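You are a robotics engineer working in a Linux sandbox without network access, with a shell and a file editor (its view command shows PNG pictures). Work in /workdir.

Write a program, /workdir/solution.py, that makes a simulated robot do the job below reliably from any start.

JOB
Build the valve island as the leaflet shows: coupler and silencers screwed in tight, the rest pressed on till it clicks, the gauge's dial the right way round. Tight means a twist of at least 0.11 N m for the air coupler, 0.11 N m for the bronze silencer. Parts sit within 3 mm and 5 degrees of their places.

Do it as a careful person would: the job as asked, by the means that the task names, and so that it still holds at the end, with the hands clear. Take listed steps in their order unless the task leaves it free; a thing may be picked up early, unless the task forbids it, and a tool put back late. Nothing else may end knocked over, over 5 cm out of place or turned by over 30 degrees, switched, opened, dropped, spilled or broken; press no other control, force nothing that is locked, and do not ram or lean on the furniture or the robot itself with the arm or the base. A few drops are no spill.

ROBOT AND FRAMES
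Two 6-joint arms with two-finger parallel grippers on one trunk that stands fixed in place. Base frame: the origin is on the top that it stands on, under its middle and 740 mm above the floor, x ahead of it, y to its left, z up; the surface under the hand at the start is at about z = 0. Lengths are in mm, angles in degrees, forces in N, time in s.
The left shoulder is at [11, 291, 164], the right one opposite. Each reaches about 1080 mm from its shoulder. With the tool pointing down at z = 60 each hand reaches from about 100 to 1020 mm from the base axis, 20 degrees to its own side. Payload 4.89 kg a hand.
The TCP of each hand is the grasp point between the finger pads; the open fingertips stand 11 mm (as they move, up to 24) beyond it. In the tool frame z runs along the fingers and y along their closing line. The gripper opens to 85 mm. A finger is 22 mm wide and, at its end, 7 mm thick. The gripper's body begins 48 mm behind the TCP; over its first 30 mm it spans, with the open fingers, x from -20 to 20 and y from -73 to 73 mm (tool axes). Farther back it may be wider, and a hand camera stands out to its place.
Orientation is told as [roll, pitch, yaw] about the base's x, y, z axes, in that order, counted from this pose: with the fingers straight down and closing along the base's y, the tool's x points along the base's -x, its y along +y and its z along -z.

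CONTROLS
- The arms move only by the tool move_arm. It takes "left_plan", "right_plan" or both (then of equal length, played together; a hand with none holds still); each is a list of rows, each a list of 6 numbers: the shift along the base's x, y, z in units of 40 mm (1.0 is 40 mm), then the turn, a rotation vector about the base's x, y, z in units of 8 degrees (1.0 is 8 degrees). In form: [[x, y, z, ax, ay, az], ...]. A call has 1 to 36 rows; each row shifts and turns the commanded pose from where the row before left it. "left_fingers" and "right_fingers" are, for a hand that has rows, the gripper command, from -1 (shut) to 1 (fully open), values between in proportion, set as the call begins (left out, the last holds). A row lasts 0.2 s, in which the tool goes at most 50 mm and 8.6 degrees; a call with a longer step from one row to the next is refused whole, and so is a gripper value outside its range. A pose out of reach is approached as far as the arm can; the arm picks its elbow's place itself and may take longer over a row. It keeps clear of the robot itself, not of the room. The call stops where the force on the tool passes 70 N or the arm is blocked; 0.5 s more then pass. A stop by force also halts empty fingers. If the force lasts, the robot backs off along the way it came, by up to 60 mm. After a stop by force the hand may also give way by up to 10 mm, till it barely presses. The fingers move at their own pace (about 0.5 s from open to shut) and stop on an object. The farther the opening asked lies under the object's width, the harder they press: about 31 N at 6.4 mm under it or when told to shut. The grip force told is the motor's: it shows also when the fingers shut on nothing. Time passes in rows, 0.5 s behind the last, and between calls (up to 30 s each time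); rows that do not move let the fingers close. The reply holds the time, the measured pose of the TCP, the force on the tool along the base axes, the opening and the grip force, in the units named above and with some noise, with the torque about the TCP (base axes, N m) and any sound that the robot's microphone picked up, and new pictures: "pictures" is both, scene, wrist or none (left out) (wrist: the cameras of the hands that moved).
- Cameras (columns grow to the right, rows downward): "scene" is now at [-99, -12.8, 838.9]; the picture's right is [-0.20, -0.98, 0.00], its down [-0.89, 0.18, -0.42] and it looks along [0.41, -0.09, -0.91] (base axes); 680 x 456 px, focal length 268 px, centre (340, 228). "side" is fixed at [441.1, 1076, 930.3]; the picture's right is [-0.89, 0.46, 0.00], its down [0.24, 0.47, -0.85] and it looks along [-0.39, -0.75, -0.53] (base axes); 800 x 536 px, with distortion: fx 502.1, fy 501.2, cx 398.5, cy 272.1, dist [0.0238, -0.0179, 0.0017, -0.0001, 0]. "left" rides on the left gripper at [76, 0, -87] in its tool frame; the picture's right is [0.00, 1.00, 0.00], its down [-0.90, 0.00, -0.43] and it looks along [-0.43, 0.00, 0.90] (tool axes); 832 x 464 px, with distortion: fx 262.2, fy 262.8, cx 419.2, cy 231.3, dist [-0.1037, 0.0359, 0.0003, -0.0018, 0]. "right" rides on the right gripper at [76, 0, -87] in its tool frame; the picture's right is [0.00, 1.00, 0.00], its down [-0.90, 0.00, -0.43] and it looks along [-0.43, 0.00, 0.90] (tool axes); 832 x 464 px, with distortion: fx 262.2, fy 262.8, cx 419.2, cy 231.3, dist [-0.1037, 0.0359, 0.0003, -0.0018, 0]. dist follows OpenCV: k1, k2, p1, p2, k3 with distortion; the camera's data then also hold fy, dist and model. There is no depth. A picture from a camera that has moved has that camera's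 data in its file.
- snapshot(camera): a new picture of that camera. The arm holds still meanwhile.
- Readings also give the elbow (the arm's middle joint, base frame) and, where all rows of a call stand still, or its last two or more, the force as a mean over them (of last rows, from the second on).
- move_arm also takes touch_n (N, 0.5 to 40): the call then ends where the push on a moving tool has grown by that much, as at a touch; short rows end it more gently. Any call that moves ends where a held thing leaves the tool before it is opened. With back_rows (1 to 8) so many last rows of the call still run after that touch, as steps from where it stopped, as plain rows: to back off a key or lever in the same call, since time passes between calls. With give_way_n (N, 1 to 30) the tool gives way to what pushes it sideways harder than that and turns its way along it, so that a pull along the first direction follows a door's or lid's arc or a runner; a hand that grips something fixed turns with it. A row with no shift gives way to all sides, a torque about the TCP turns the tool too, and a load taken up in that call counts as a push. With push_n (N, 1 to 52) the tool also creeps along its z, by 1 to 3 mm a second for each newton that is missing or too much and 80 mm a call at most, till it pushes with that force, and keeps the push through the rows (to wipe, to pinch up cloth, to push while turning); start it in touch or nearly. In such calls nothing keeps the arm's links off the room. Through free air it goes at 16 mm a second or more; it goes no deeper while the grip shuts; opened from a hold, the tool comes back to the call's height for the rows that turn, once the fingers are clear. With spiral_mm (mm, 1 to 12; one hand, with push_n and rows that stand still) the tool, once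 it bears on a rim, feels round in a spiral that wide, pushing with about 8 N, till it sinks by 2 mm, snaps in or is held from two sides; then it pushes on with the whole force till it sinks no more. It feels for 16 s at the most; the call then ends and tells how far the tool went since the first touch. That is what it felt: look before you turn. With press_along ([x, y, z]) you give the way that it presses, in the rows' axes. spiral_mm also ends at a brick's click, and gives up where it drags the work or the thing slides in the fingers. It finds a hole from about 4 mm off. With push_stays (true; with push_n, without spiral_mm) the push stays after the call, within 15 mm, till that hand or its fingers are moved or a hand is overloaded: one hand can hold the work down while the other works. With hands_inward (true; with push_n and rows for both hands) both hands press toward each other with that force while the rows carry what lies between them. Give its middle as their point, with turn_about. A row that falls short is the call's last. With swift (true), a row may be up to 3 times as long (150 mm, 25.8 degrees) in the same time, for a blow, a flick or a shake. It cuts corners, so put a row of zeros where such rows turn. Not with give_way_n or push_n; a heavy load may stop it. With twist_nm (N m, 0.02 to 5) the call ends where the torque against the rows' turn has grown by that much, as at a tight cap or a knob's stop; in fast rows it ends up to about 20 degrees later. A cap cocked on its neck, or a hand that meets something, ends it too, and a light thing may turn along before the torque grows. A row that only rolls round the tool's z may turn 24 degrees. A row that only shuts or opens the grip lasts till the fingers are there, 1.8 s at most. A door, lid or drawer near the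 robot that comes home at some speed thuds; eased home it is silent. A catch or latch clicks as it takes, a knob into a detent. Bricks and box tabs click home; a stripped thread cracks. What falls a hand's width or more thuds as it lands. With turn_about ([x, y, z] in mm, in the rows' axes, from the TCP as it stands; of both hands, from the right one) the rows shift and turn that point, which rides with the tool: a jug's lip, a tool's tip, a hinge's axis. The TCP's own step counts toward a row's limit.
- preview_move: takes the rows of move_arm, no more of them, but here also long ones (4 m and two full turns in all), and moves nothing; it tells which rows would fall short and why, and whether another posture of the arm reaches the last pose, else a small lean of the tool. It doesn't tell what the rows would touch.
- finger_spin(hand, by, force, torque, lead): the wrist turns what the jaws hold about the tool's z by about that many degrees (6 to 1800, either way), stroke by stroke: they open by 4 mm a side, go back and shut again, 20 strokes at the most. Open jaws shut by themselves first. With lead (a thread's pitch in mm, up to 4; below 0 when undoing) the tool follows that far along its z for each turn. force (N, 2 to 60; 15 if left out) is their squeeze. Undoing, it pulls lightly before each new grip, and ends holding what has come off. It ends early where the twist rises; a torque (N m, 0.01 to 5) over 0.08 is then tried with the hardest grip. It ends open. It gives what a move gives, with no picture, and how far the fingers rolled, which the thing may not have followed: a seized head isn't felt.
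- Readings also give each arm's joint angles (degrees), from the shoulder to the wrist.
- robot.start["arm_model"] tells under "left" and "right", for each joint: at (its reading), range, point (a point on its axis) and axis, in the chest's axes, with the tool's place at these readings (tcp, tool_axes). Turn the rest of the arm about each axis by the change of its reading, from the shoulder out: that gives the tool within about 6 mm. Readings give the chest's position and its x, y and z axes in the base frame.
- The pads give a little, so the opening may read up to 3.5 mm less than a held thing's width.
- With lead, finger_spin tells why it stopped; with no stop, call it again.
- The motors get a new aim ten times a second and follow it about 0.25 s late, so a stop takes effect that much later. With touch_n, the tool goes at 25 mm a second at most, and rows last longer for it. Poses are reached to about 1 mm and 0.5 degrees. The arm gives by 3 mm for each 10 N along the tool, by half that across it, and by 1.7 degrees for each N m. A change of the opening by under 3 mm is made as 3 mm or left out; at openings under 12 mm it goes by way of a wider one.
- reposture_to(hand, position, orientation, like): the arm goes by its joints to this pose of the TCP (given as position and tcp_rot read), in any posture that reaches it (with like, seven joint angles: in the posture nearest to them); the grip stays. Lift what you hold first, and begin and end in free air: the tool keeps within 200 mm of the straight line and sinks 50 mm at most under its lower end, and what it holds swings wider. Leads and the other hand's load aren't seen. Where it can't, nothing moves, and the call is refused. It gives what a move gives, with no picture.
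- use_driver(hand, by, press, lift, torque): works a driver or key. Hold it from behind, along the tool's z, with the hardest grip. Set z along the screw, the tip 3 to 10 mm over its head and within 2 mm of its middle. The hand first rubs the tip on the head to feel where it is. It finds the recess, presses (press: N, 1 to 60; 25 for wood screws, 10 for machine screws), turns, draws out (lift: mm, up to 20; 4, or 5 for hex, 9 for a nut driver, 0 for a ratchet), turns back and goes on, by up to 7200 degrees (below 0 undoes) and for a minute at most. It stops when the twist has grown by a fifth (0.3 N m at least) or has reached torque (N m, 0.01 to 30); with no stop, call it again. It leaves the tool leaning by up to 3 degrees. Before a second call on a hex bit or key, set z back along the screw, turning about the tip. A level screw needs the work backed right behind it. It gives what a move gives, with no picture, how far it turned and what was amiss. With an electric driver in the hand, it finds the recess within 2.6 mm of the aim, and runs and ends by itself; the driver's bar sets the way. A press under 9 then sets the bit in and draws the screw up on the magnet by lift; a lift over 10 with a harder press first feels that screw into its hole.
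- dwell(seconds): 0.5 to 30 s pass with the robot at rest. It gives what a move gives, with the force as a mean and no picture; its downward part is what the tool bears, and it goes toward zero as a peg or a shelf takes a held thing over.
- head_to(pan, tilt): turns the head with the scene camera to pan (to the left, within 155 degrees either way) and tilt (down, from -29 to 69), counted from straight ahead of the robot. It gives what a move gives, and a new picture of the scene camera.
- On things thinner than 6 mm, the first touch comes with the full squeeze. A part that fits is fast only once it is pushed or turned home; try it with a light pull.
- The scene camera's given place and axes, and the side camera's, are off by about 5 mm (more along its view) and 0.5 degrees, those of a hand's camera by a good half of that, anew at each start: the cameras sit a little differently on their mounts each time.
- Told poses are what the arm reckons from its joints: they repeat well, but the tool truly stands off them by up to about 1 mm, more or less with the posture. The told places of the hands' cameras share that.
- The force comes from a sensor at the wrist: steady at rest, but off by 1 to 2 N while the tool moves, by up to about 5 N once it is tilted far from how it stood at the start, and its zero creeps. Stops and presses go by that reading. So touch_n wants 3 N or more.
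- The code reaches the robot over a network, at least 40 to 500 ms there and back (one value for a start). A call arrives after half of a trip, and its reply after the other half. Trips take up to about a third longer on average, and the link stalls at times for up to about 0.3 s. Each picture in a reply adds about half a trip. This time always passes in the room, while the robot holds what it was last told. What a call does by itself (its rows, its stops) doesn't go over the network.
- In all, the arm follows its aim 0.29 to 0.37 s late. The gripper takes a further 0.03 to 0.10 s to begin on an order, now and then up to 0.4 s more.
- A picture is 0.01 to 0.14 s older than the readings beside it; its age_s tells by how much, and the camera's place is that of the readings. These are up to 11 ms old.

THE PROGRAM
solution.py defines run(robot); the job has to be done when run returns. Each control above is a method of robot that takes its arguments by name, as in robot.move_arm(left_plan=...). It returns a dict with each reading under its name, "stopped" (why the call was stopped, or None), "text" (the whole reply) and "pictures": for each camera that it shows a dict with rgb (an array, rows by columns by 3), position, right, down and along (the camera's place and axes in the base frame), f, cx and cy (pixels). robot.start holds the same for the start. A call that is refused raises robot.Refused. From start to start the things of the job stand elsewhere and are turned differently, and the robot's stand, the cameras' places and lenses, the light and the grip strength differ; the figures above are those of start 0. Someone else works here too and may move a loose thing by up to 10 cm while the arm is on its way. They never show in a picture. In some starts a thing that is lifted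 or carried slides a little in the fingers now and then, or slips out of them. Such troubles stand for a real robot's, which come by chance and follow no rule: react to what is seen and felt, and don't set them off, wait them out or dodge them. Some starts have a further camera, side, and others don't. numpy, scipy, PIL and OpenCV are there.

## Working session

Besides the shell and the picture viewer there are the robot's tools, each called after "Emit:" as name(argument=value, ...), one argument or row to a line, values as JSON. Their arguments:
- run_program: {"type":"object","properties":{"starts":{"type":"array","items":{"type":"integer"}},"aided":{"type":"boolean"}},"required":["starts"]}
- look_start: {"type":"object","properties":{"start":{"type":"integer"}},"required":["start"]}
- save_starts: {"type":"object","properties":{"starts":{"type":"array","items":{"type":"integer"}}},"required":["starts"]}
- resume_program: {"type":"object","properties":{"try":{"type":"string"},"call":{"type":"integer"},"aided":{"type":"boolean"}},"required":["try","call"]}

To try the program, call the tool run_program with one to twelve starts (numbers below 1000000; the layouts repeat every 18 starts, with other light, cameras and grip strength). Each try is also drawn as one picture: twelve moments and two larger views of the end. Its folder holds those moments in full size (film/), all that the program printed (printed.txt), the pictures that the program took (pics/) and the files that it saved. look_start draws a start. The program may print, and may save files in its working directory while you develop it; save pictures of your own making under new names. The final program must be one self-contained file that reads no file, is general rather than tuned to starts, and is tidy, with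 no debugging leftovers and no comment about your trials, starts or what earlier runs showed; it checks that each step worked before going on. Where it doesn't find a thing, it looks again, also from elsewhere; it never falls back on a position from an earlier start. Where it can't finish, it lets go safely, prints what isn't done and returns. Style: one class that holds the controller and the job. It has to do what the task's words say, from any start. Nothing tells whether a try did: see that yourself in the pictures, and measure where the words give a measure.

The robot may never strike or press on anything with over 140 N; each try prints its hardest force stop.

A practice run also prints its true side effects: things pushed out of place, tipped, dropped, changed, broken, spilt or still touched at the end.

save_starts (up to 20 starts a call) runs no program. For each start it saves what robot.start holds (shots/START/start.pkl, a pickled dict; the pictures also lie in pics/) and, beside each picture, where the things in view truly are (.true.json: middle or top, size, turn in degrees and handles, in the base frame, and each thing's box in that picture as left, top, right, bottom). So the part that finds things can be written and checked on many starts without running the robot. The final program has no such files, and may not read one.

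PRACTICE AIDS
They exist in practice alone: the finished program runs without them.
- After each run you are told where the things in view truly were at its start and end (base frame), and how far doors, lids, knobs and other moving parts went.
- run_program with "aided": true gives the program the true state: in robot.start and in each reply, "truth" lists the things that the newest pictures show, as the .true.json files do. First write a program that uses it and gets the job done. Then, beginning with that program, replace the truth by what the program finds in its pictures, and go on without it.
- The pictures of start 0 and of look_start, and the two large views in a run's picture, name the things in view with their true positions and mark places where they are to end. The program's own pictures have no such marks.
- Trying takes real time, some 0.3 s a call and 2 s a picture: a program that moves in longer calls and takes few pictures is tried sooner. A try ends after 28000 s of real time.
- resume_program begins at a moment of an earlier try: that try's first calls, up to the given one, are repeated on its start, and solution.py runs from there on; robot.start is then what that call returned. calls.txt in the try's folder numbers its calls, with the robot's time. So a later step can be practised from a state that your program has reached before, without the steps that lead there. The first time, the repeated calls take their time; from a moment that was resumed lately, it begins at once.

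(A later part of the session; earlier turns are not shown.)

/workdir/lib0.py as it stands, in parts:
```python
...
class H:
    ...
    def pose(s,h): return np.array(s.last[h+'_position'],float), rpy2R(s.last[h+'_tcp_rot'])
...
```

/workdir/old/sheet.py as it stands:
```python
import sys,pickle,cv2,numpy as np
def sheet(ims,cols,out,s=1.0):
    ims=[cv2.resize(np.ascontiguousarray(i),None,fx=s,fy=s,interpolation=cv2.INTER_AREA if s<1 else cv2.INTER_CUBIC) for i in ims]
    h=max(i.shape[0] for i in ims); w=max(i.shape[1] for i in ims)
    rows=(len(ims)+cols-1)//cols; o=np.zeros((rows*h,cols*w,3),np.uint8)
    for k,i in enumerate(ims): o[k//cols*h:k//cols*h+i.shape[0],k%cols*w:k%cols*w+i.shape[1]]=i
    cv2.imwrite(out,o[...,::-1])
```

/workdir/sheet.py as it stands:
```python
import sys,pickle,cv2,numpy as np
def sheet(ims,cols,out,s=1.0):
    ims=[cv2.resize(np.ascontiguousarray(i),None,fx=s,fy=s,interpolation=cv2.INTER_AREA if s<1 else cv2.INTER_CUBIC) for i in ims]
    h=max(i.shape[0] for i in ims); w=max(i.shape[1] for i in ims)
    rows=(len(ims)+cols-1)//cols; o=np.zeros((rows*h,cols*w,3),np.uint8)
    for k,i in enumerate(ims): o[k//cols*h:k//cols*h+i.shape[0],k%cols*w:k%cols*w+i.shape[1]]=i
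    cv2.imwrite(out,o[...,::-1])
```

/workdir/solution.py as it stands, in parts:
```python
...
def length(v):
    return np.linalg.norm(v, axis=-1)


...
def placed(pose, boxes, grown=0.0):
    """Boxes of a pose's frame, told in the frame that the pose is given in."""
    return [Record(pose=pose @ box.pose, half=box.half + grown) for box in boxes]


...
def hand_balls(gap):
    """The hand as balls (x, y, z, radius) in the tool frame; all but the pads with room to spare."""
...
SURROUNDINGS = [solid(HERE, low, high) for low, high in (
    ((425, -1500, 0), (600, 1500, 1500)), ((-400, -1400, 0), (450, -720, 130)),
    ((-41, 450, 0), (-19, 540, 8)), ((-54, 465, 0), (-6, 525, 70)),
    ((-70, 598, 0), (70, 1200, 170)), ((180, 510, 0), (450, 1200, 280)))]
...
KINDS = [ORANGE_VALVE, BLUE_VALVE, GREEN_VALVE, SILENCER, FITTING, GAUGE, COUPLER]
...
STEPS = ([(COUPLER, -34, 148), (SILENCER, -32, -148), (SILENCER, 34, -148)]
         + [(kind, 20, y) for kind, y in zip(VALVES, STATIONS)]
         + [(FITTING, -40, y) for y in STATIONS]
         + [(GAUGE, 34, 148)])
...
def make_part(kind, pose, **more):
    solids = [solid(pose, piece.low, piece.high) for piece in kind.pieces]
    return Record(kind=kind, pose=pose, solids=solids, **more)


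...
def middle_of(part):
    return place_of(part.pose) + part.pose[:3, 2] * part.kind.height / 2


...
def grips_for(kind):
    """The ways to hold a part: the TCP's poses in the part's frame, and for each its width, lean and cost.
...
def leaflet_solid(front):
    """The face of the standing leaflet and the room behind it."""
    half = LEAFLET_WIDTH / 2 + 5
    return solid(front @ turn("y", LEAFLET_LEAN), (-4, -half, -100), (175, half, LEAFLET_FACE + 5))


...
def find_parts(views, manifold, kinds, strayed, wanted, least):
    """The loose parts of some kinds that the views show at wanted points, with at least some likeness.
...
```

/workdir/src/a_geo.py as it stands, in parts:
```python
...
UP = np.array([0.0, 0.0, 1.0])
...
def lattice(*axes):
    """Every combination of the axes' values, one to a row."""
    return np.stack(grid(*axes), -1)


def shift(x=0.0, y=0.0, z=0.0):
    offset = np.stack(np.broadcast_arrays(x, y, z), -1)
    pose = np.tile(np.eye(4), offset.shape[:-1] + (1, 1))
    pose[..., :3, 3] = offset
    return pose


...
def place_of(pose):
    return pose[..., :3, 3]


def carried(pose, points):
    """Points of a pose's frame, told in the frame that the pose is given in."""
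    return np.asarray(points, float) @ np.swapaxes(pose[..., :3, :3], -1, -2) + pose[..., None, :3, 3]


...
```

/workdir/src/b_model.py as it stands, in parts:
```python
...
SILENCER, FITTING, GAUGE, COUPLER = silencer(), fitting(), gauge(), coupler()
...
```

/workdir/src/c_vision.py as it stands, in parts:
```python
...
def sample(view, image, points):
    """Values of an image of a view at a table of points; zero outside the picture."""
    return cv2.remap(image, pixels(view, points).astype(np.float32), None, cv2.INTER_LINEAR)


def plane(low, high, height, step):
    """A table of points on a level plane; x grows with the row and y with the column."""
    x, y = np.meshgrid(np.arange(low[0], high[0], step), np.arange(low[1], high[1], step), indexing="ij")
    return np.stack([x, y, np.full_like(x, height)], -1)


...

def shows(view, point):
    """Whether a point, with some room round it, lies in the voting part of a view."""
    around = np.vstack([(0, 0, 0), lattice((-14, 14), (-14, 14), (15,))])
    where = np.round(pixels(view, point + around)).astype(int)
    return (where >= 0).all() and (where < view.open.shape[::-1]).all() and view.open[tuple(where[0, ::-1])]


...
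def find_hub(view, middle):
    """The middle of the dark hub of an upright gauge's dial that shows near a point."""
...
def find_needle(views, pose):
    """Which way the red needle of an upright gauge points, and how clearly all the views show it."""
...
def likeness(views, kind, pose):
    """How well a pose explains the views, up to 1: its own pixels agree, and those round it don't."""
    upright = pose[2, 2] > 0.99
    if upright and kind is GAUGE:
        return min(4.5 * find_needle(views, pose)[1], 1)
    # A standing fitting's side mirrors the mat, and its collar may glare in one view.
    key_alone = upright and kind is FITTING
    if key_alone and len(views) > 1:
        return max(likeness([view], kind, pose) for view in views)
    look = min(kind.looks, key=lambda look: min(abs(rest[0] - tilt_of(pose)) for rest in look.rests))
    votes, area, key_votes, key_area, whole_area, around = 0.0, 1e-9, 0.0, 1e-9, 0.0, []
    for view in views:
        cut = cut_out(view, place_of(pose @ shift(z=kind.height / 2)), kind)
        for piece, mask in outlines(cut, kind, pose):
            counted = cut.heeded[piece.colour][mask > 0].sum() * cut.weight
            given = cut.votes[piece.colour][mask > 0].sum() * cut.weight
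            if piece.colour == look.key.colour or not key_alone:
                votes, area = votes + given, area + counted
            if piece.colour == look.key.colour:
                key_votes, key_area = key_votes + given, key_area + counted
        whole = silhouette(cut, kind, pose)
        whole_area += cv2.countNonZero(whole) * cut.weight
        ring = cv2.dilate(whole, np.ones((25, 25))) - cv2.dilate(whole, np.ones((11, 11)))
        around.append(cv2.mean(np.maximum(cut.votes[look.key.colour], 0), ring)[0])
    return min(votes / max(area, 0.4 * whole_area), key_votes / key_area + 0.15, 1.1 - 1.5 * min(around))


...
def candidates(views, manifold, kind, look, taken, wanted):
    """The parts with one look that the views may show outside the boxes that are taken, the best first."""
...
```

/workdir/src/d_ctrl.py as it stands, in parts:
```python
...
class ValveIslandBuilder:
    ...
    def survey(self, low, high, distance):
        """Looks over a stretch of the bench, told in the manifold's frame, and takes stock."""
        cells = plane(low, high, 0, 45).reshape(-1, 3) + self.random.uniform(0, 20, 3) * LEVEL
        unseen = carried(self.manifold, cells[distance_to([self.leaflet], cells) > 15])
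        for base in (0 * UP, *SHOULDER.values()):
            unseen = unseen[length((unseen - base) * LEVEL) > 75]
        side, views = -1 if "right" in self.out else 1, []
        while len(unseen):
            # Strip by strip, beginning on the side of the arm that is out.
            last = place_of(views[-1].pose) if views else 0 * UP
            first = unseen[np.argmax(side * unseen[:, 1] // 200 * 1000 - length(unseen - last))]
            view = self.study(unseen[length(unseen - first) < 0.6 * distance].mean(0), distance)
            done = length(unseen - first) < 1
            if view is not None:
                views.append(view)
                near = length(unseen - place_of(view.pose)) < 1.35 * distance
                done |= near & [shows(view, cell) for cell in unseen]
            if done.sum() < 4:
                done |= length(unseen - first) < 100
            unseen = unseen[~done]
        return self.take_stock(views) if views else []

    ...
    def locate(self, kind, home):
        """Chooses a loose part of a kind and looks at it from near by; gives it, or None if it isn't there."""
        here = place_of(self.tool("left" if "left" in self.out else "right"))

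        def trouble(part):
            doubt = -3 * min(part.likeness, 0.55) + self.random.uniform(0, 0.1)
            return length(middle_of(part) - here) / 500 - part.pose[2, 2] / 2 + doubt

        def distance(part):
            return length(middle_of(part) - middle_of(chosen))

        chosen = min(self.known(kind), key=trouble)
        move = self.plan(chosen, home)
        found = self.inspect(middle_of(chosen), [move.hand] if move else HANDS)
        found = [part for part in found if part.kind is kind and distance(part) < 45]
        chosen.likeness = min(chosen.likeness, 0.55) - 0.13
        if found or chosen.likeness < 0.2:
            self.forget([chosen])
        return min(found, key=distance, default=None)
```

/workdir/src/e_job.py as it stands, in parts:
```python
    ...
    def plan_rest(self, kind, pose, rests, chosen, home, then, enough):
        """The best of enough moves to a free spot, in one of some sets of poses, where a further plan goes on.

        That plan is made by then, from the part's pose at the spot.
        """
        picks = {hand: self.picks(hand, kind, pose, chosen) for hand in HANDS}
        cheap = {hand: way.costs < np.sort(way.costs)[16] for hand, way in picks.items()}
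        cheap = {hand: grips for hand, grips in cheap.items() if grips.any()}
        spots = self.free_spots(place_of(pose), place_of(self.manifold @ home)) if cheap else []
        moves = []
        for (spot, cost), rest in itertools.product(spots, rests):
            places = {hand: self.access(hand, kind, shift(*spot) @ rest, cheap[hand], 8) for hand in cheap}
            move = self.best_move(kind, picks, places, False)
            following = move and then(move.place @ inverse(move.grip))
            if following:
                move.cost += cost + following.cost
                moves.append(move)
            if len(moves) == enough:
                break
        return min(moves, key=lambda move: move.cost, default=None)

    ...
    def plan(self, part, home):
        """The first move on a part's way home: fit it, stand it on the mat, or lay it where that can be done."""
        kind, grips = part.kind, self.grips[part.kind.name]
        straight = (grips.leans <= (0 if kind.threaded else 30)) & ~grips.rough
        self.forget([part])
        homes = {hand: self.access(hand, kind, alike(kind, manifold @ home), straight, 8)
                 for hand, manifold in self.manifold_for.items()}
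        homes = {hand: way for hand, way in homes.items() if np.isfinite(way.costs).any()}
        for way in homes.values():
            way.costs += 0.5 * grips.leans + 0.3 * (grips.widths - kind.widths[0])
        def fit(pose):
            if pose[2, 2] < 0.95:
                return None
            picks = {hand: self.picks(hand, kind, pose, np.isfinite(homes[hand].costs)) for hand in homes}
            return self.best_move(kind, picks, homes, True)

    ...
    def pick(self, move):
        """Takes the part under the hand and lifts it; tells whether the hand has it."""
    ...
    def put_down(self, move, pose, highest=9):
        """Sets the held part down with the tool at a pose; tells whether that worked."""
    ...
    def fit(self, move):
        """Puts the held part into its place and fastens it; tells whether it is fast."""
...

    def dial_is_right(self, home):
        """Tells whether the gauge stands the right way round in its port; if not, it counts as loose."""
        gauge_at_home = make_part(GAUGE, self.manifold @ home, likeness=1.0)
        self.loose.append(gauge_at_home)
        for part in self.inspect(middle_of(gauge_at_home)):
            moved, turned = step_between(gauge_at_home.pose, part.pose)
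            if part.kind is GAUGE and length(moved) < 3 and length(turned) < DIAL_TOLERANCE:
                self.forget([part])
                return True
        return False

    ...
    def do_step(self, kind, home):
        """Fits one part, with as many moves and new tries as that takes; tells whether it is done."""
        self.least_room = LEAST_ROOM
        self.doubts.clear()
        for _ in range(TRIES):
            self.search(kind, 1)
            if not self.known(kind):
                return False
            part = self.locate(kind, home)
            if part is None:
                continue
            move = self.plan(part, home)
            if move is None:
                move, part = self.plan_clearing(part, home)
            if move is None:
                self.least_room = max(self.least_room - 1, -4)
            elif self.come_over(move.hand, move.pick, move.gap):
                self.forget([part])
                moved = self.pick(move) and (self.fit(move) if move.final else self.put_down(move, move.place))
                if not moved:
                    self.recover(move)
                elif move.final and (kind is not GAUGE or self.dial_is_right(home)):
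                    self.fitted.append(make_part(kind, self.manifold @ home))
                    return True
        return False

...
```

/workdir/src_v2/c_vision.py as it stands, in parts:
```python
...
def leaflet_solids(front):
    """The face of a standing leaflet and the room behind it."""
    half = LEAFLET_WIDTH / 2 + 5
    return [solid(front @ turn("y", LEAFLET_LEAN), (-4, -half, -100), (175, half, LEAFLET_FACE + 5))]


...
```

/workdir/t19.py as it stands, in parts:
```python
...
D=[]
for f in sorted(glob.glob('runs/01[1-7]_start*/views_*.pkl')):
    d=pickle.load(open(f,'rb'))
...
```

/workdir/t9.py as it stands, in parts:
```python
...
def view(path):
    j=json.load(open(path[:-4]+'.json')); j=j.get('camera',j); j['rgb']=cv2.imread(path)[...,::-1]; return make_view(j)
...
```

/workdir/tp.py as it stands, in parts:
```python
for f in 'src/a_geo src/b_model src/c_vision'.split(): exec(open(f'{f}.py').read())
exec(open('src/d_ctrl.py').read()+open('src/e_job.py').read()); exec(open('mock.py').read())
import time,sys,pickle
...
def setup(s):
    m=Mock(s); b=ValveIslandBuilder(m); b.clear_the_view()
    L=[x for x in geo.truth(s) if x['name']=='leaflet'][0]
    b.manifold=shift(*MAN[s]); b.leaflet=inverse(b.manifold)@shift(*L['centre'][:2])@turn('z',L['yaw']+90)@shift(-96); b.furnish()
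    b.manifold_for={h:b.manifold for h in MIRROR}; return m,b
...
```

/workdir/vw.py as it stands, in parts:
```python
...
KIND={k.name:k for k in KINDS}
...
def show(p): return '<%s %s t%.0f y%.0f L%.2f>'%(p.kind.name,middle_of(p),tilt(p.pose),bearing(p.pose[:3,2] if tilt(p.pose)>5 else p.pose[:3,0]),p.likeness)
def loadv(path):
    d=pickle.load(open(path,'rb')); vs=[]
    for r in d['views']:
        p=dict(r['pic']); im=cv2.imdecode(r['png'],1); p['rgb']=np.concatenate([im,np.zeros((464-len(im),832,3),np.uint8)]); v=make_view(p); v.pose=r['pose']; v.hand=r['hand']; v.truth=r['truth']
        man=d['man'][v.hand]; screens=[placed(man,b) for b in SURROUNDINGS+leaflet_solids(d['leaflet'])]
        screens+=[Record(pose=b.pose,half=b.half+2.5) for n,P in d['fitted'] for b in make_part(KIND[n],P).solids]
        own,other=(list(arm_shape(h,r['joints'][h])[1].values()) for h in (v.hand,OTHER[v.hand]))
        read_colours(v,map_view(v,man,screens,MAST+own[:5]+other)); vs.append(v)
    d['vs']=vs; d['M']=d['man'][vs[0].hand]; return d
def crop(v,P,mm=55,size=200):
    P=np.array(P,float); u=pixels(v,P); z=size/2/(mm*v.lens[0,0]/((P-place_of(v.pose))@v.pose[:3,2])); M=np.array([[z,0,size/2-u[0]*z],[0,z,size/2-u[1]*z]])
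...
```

```bash
cd /workdir; python - <<'EOF'
def sub(f,a,b):
    s=open(f).read(); assert s.count(a)==1,(f,a,s.count(a)); open(f,'w').write(s.replace(a,b))
d='src/d_ctrl.py'; e='src/e_job.py'
sub(d,"Chooses a loose part of a kind and looks at it from near by; gives it, or None if it isn't there.","Chooses a loose part of a kind and looks at it closely; gives it, or None if it isn't there.")
sub(e,'''The best of enough moves to a free spot, in one of some sets of poses, where a further plan goes on.

        That plan is made by then, from the part's pose at the spot.''','''The best of enough moves that leave a part on a free spot, in one of some sets of poses.

        Only moves count for which then, given the part's new pose, finds a way to go on.''')
sub(e,"The first move on a part's way home: fit it, stand it on the mat, or lay it where that can be done.","The first move on a part's way home: fit it, stand it up, or lay it where that can be done.")
sub(e,'''                moved = self.pick(move) and (self.fit(move) if move.final else self.put_down(move, move.place))
                if not moved:
''','''                if not self.carry_out(move):
''')
sub(e,'''    def dial_is_right(self''','''    def carry_out(self, move):
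        return self.pick(move) and (self.fit(move) if move.final else self.put_down(move, move.place))

    def dial_is_right(self''')
sub('vw.py',"screens=[placed(man,b) for b in SURROUNDINGS+leaflet_solids(d['leaflet'])]","screens=placed(man,SURROUNDINGS+[d['leaflet'] if isinstance(d['leaflet'],Record) else leaflet_solid(d['leaflet'])])")
EOF
./build.sh; awk 'length>110{print NR": "length": "$0}' solution.py
cat > t21.py <<'EOF'
from vw import *
import sys,time
O={}; exec(''.join(open('src_v2/%s.py'%f).read() for f in ('a_geo','b_model','c_vision')),O)
for k,o in zip(KINDS,O['KINDS']):
    a,b=grips_for(k),O['grips_for'](o); print(k.name,len(a.poses),len(b.poses),np.abs(a.poses-b.poses).max().round(3),np.abs(a.costs-b.costs).max())
print(np.abs(hand_balls(40)-O['hand_balls'](40)).max())
n=0
for f in sorted(glob.glob('runs/017_start%s/views_*.pkl'%sys.argv[1])):
    d=loadv(f)
    if len(d['vs'])>3 and n>3: continue
    n+=1
    kinds=[k for k in KINDS if any(k is s[0] for s in STEPS[len(d['fitted']):])]
    old=[make_part(KIND[n],P,likeness=L) for n,P,L in d['found']]
    P=find_parts(d['vs'],d['M'],kinds,None,(lambda p:any(length(p-middle_of(o))<30 for o in old)) if d['close'] else lambda p:True,0.42 if d['close'] else .3)
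    for o in old:
        c=[p for p in P if p.kind is o.kind and length(middle_of(p)-middle_of(o))<1.5 and p.pose[:3,2]@o.pose[:3,2]>.995]
        if not c: print(f[5:],'DIFF',show(o),[show(p) for p in P if length(middle_of(p)-middle_of(o))<20])
    if len(P)!=len(old): print(f[5:],len(old),len(P))
print(n)
EOF
(python t21.py 5 > o1.txt 2>&1 & python t21.py 11 > o2.txt 2>&1; wait); cat o1.txt; tail -n +9 o2.txt; sed -i "s/b.leaflet=inverse(b.manifold)@shift(\*L\['centre'\]\[:2\])@turn('z',L\['yaw'\]+90)@shift(-96)/b.leaflet=leaflet_solid(inverse(b.manifold)@shift(*L['centre'][:2])@turn('z',L['yaw']+90)@shift(-96))/" tp.py; tail -12 tp.py; cat rp.sh
```

```text
orange valve 904 904 0.0 0.0
blue valve 904 904 0.0 0.0
green valve 904 904 0.0 0.0
silencer 272 272 0.0 0.0
fitting 288 288 0.0 0.0
gauge 748 748 0.0 0.0
coupler 272 272 0.0 0.0
0.0
45
017_start11/views_0071.pkl DIFF <gauge [ 250. -767.   28.] t0 y-1 L0.32> []
017_start11/views_0071.pkl 14 13
017_start11/views_0177.pkl DIFF <fitting [ 275.  -136.    17.2] t0 y0 L0.51> []
017_start11/views_0177.pkl 3 2
30
            ok=b.come_over(mv.hand,mv.pick,mv.gap); b.forget([p]); b.held=mv; b.holds=lambda:True
            ok2=b.come_over(mv.hand,mv.place); b.held=None
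            if not(ok and ok2): txt+=' NOROUTE%d%d'%(ok,ok2); bad+=1
            if mv.final: b.fitted.append(make_part(kind,b.manifold@home)); break
            b.loose.append(make_part(kind,mv.place@inverse(mv.grip)))
        out.append(txt)
    return bad,out
if __name__=='__main__':
  INV=pickle.load(open('inv.pkl','rb'))
  for s in map(int,sys.argv[1:]):
    t=time.time(); m,b=setup(s); b.loose=[make_part([k for k in KINDS if k.name==n][0],P) for n,P in INV[s]]
    bad,out=job(b,m); print(s,'bad',bad,'cpu %.0f'%(time.time()-t),' | '.join(out),flush=True)
(python tp.py 0 1 2 4 5 6 7 8 > o1.txt 2>&1 & python tp.py 9 10 11 12 13 14 15 17 > o2.txt 2>&1; wait); cat o1.txt o2.txt | python -c "
import sys
for l in sys.stdin:
    p=l.strip().split(' | '); print(' | '.join([p[0]]+[q for q in p[1:] if 'NO' in q or 'DARE' in q or 'CLEAR' in q or q.count('>')>3]))"
```

```bash
cd /workdir; cat > t22.py <<'EOF'
from vw import *
d=loadv('runs/017_start11/views_0071.pkl'); P=[P for n,P,L in d['found'] if n=='gauge'][0]; ims=[]
for v in d['vs']:
    if shows(v,P[:3,3]+18*UP):
        print(place_of(v.pose)-P[:3,3], find_needle([v],P), find_hub(v,P[:3,3]+37*UP)-P[:3,3]); ims.append(crop(v,P[:3,3]+37*UP,25,200)[0])
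d=loadv('runs/017_start11/views_0177.pkl'); print([(n,P[:3,3],L) for n,P,L in d['found']])
P=[P for n,P,L in d['found'] if n=='fitting' and abs(P[0,3]-275)<2][0]
for v in d['vs']: ims.append(crop(v,P[:3,3]+17*UP,45,200)[0]); print([(t['name'],t['centre'],t['tilt']) for t in v.truth if length(np.array(t['centre'])-P[:3,3])<50])
print([show(p) for p in find_parts(d['vs'],d['M'],KINDS[:-1],None,lambda p:length(p-P[:3,3])<120,.3)])
sheet(ims,6,'v/a.png')
EOF
python t22.py
```

```text
[ -3.1 -78.8 302.2] (np.float64(135.56014396265462), np.float32(0.061845064)) [-0.2  0.5 37. ]
[-108.8 -149.3  301.4] (np.float64(137.98973800763022), np.float32(0.058930434)) [-0.1  0.4 37. ]
[ 86.9 156.  302.1] (np.float64(134.89041071506358), np.float32(0.06736119)) [-0.4  0.4 37. ]
[-250.9   82.9  302.6] (np.float64(135.78209451121455), np.float32(0.24783517)) [ 0.   0.5 37. ]
[('orange valve', array([ 208. , -113.9,   12. ]), np.float64(0.8519685192606773)), ('green valve', array([ 87.2, -86.5,  12. ]), np.float64(0.5492347228204233)), ('fitting', array([ 275., -136.,    0.]), 0.5139044412313412)]
[('blue solenoid valve', [298.0, -148.0, 26.0], 0)]
[('blue solenoid valve', [298.0, -148.0, 26.0], 0)]
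['<orange valve [200.6 -89.5  12. ] t90 y107 L0.85>', '<fitting [ 275.  -136.    17.2] t0 y0 L0.51>']
```

View /workdir/v/a.png

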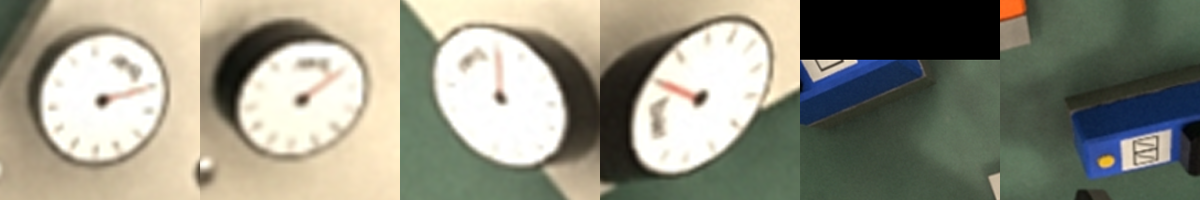

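```bash
cd /workdir; cat > t23.py <<'EOF'
from vw import *
import sys
F=[]
for r in sorted(glob.glob('runs/01[1-7]_start*')):
    f=[f for f in sorted(glob.glob(r+'/views_*.pkl')) if os.path.getsize(f)>2.5e6][:1]; F+=f
for f in F[int(sys.argv[1])::2]:
    try: d=loadv(f)
    except Exception as e: print(f,repr(e)[:50]); continue
    T=[t for v in d['vs'] for t in v.truth if 'gauge' in t['name']]
    out=[]
    for p in candidates(d['vs'],d['M'],GAUGE,GAUGE.looks[0],[],lambda p:True):
        true=bool(T) and length(middle_of(p)-T[0]['centre'])<6
        c=find_needle(p.views,p.pose)[1]*4.5; dist=np.mean([length(place_of(v.pose)-place_of(p.pose)) for v in p.views])
        out.append('%s%.2f/%.2f(%d)'%('TRUE ' if true else '',c,c*dist/200,len(p.views)))
    print(f[5:],len(d['vs']),bool(T),' '.join(out),flush=True)
EOF
(python t23.py 0 > o1.txt 2>&1 & python t23.py 1 > o2.txt 2>&1; wait); cat o1.txt o2.txt | cut -c1-200
```

```text
015_start0/views_0064.pkl 17 True TRUE 0.51/1.04(1) 0.13/0.22(1)
015_start13/views_0060.pkl 15 True TRUE 0.55/1.06(3)
015_start3/views_0060.pkl 15 True TRUE 0.42/0.83(3)
015_start5/views_0059.pkl 14 True TRUE 0.55/0.90(1)
015_start8/views_0065.pkl 17 True TRUE 0.72/1.46(2) 0.69/1.36(2) 0.69/1.36(2)
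016_start1/views_0058.pkl 14 True TRUE 0.70/1.10(1) TRUE 0.70/1.23(2)
016_start5/views_0059.pkl 14 True TRUE 0.57/1.00(2) TRUE 0.57/0.93(1) TRUE 0.57/0.93(1)
017_start1/views_0056.pkl 13 True TRUE 0.46/0.84(2)
017_start5/views_0058.pkl 14 True TRUE 0.59/1.06(2)
015_start10/views_0060.pkl 15 True TRUE 0.67/1.33(2)
015_start2/views_0058.pkl 14 True TRUE 0.73/1.29(2)
015_start4/views_0063.pkl 16 True TRUE 0.45/0.73(2)
015_start6/views_0064.pkl 17 True TRUE 0.59/1.10(3)
015_start9/views_0058.pkl 14 True 
016_start11/views_0071.pkl 20 True TRUE 0.21/0.36(3)
016_start6/views_0062.pkl 16 True TRUE 0.62/1.12(3)
017_start11/views_0071.pkl 20 True TRUE 0.28/0.48(3)
017_start6/views_0062.pkl 16 True TRUE 0.63/1.13(3)
```

```bash
cd /workdir; cat > t24.py <<'EOF'
from vw import *
ims=[]
for f in ('runs/015_start8/views_0065.pkl','runs/015_start9/views_0058.pkl'):
    d=loadv(f); T=[t for v in d['vs'] for t in v.truth if 'gauge' in t['name']]; c=np.array(T[0]['centre'],float); print(c,T[0]['tilt'],[(n,P[:3,3],L) for n,P,L in d['found'] if n=='gauge'])
    for p in candidates(d['vs'],d['M'],GAUGE,GAUGE.looks[0],[],lambda p:True): p.likeness=likeness(p.views,GAUGE,p.pose); print(show(p),p.score)
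    for v in d['vs']:
        if shows(v,c):
            print(place_of(v.pose)-c,find_needle([v],shift(*c-18.5*UP)),sample(v,v.light,c+18.5*UP+plane((-8,-8),(8,8),0,4)).mean()); ims.append(crop(v,c,45,200)[0])
sheet(ims,6,'v/a.png')
EOF
python t24.py
```

```text
[ 300. -417.   28.] 0 [('gauge', array([ 300.1, -417.3,    9.3]), np.float32(0.7192066))]
<gauge [ 300.4 -417.    27.9] t0 y-0 L0.72> 153051693.42477554
<gauge [ 305.3 -407.3   38.3] t0 y-0 L0.69> 124681957.80498955
<gauge [ 305.1 -406.9   38.3] t0 y-0 L0.69> 124168460.61350475
[ 53.5 293.8 275.9] (np.float64(134.54198670069985), np.float32(0.14793834)) 0.9072443
[143.2 221.6 276.1] (np.float64(134.98642567738324), np.float32(0.20838675)) 0.8683923
[ 300. -317.   28.] 0 []
```

View /workdir/v/a.png

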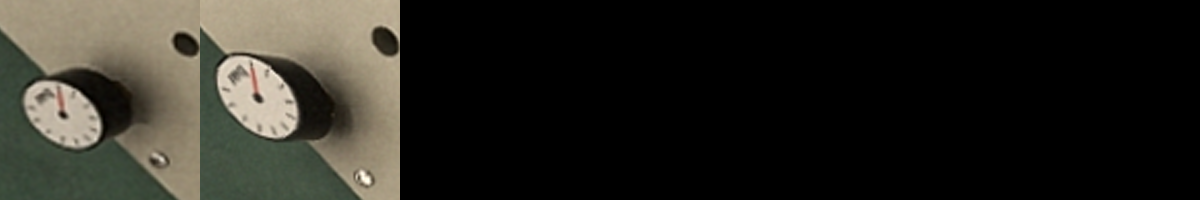

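```bash
cd /workdir; cat > t25.py <<'EOF'
from vw import *
ims=[]
for f in ('runs/015_start9/views_0058.pkl','runs/015_start8/views_0065.pkl','runs/017_start11/views_0071.pkl','runs/017_start5/views_0058.pkl','runs/017_start6/views_0062.pkl','runs/015_start0/views_0064.pkl'):
    d=loadv(f); g=plane((-300,-490),(300,490),15,10); P=carried(d['M'],g.reshape(-1,3))
    n=np.array([[shows(v,p) and length(p-place_of(v.pose))<450 for p in P] for v in d['vs']]).sum(0).reshape(g.shape[:2])
    im=np.stack([255*(n==0),np.minimum(n*70,255),0*n],-1).astype(np.uint8); im=cv2.resize(im,None,fx=4,fy=4,interpolation=cv2.INTER_NEAREST)
    for v in d['vs']:
        c=(place_of(v.pose)-d['M'][:3,3]); cv2.circle(im,(int((c[1]+490)*.4),int((c[0]+300)*.4)),3,(255,255,255),-1)
    for t in {tuple(t['centre']) for v in d['vs'] for t in v.truth}:
        c=np.array(t)-d['M'][:3,3]; cv2.circle(im,(int((c[1]+490)*.4),int((c[0]+300)*.4)),3,(0,100,255),-1)
    ims.append(np.pad(im[::-1,::-1],((4,4),(4,4),(0,0))))
sheet(ims,3,'v/a.png')
EOF
python t25.py
```

```text
(no output)
```

View /workdir/v/a.png

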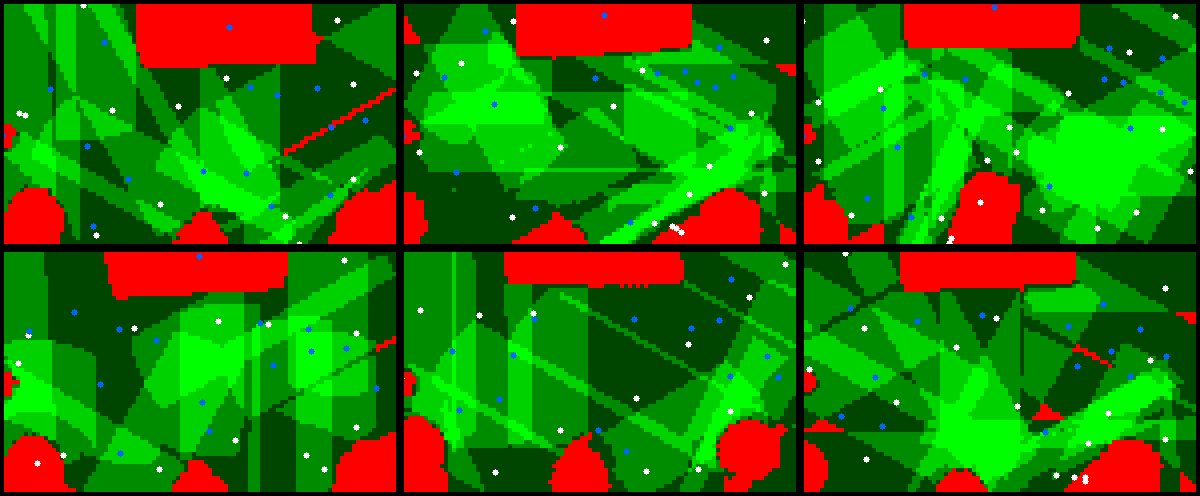

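```bash
cd /workdir; python - <<'EOF'
def sub(f,a,b):
    s=open(f).read(); assert s.count(a)==1,(f,a,s.count(a)); open(f,'w').write(s.replace(a,b))
c='src/c_vision.py'; d='src/d_ctrl.py'
sub(c,"def shows(view, point):","def shows(view, point, room=14):")
sub(c,"lattice((-14, 14), (-14, 14), (15,))","lattice((-room, room), (-room, room), (15,))")
sub(d,"done |= near & [shows(view, cell) for cell in unseen]","done |= near & [shows(view, cell, 32) for cell in unseen]")
sub(c,'''        return min(4.5 * find_needle(views, pose)[1], 1)
''','''        # The thin needle pales with the distance.
        distance = np.mean([length(place_of(view.pose) - place_of(pose)) for view in views])
        return min(find_needle(views, pose)[1] * distance / 44, 1)
''')
EOF
bash rp.sh; ./build.sh x_log.py
```

```text
0 bad 0 cpu 44 cou r0>0 c155 r37>52 r0>0
1 bad 0 cpu 44 cou r45>45 r0>0
2 bad 0 cpu 38 cou r37>52 r0>0
4 bad 0 cpu 64 cou l45>45! c95 l0>0 | fit DARE l27>15! c102 (6s) l30>60 l0>0
5 bad 0 cpu 49 cou r15>0 c136 r52>38 r0>0
6 bad 0 cpu 38 cou r30>60 c104 l0>0
7 bad 0 cpu 40 cou l30>60 c101 r0>0
8 bad 0 cpu 31 cou r37>52 r0>0
9 bad 0 cpu 44 cou l15>15 c129 l45>45 l0>0
10 bad 0 cpu 49 cou r30>60 r0>0
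11 bad 0 cpu 26 cou r52>38 c96 l0>0
12 bad 0 cpu 24 cou r30>60 c92 l0>0
13 bad 0 cpu 46 cou CLEAR l17>0 c150 (5s) r52>38 r0>0
14 bad 0 cpu 60 cou l30>60 c109 l0>0
15 bad 0 cpu 47 cou l8>8 c110 l45>45 l0>0
17 bad 0 cpu 48 cou l24>23 l0>0
```

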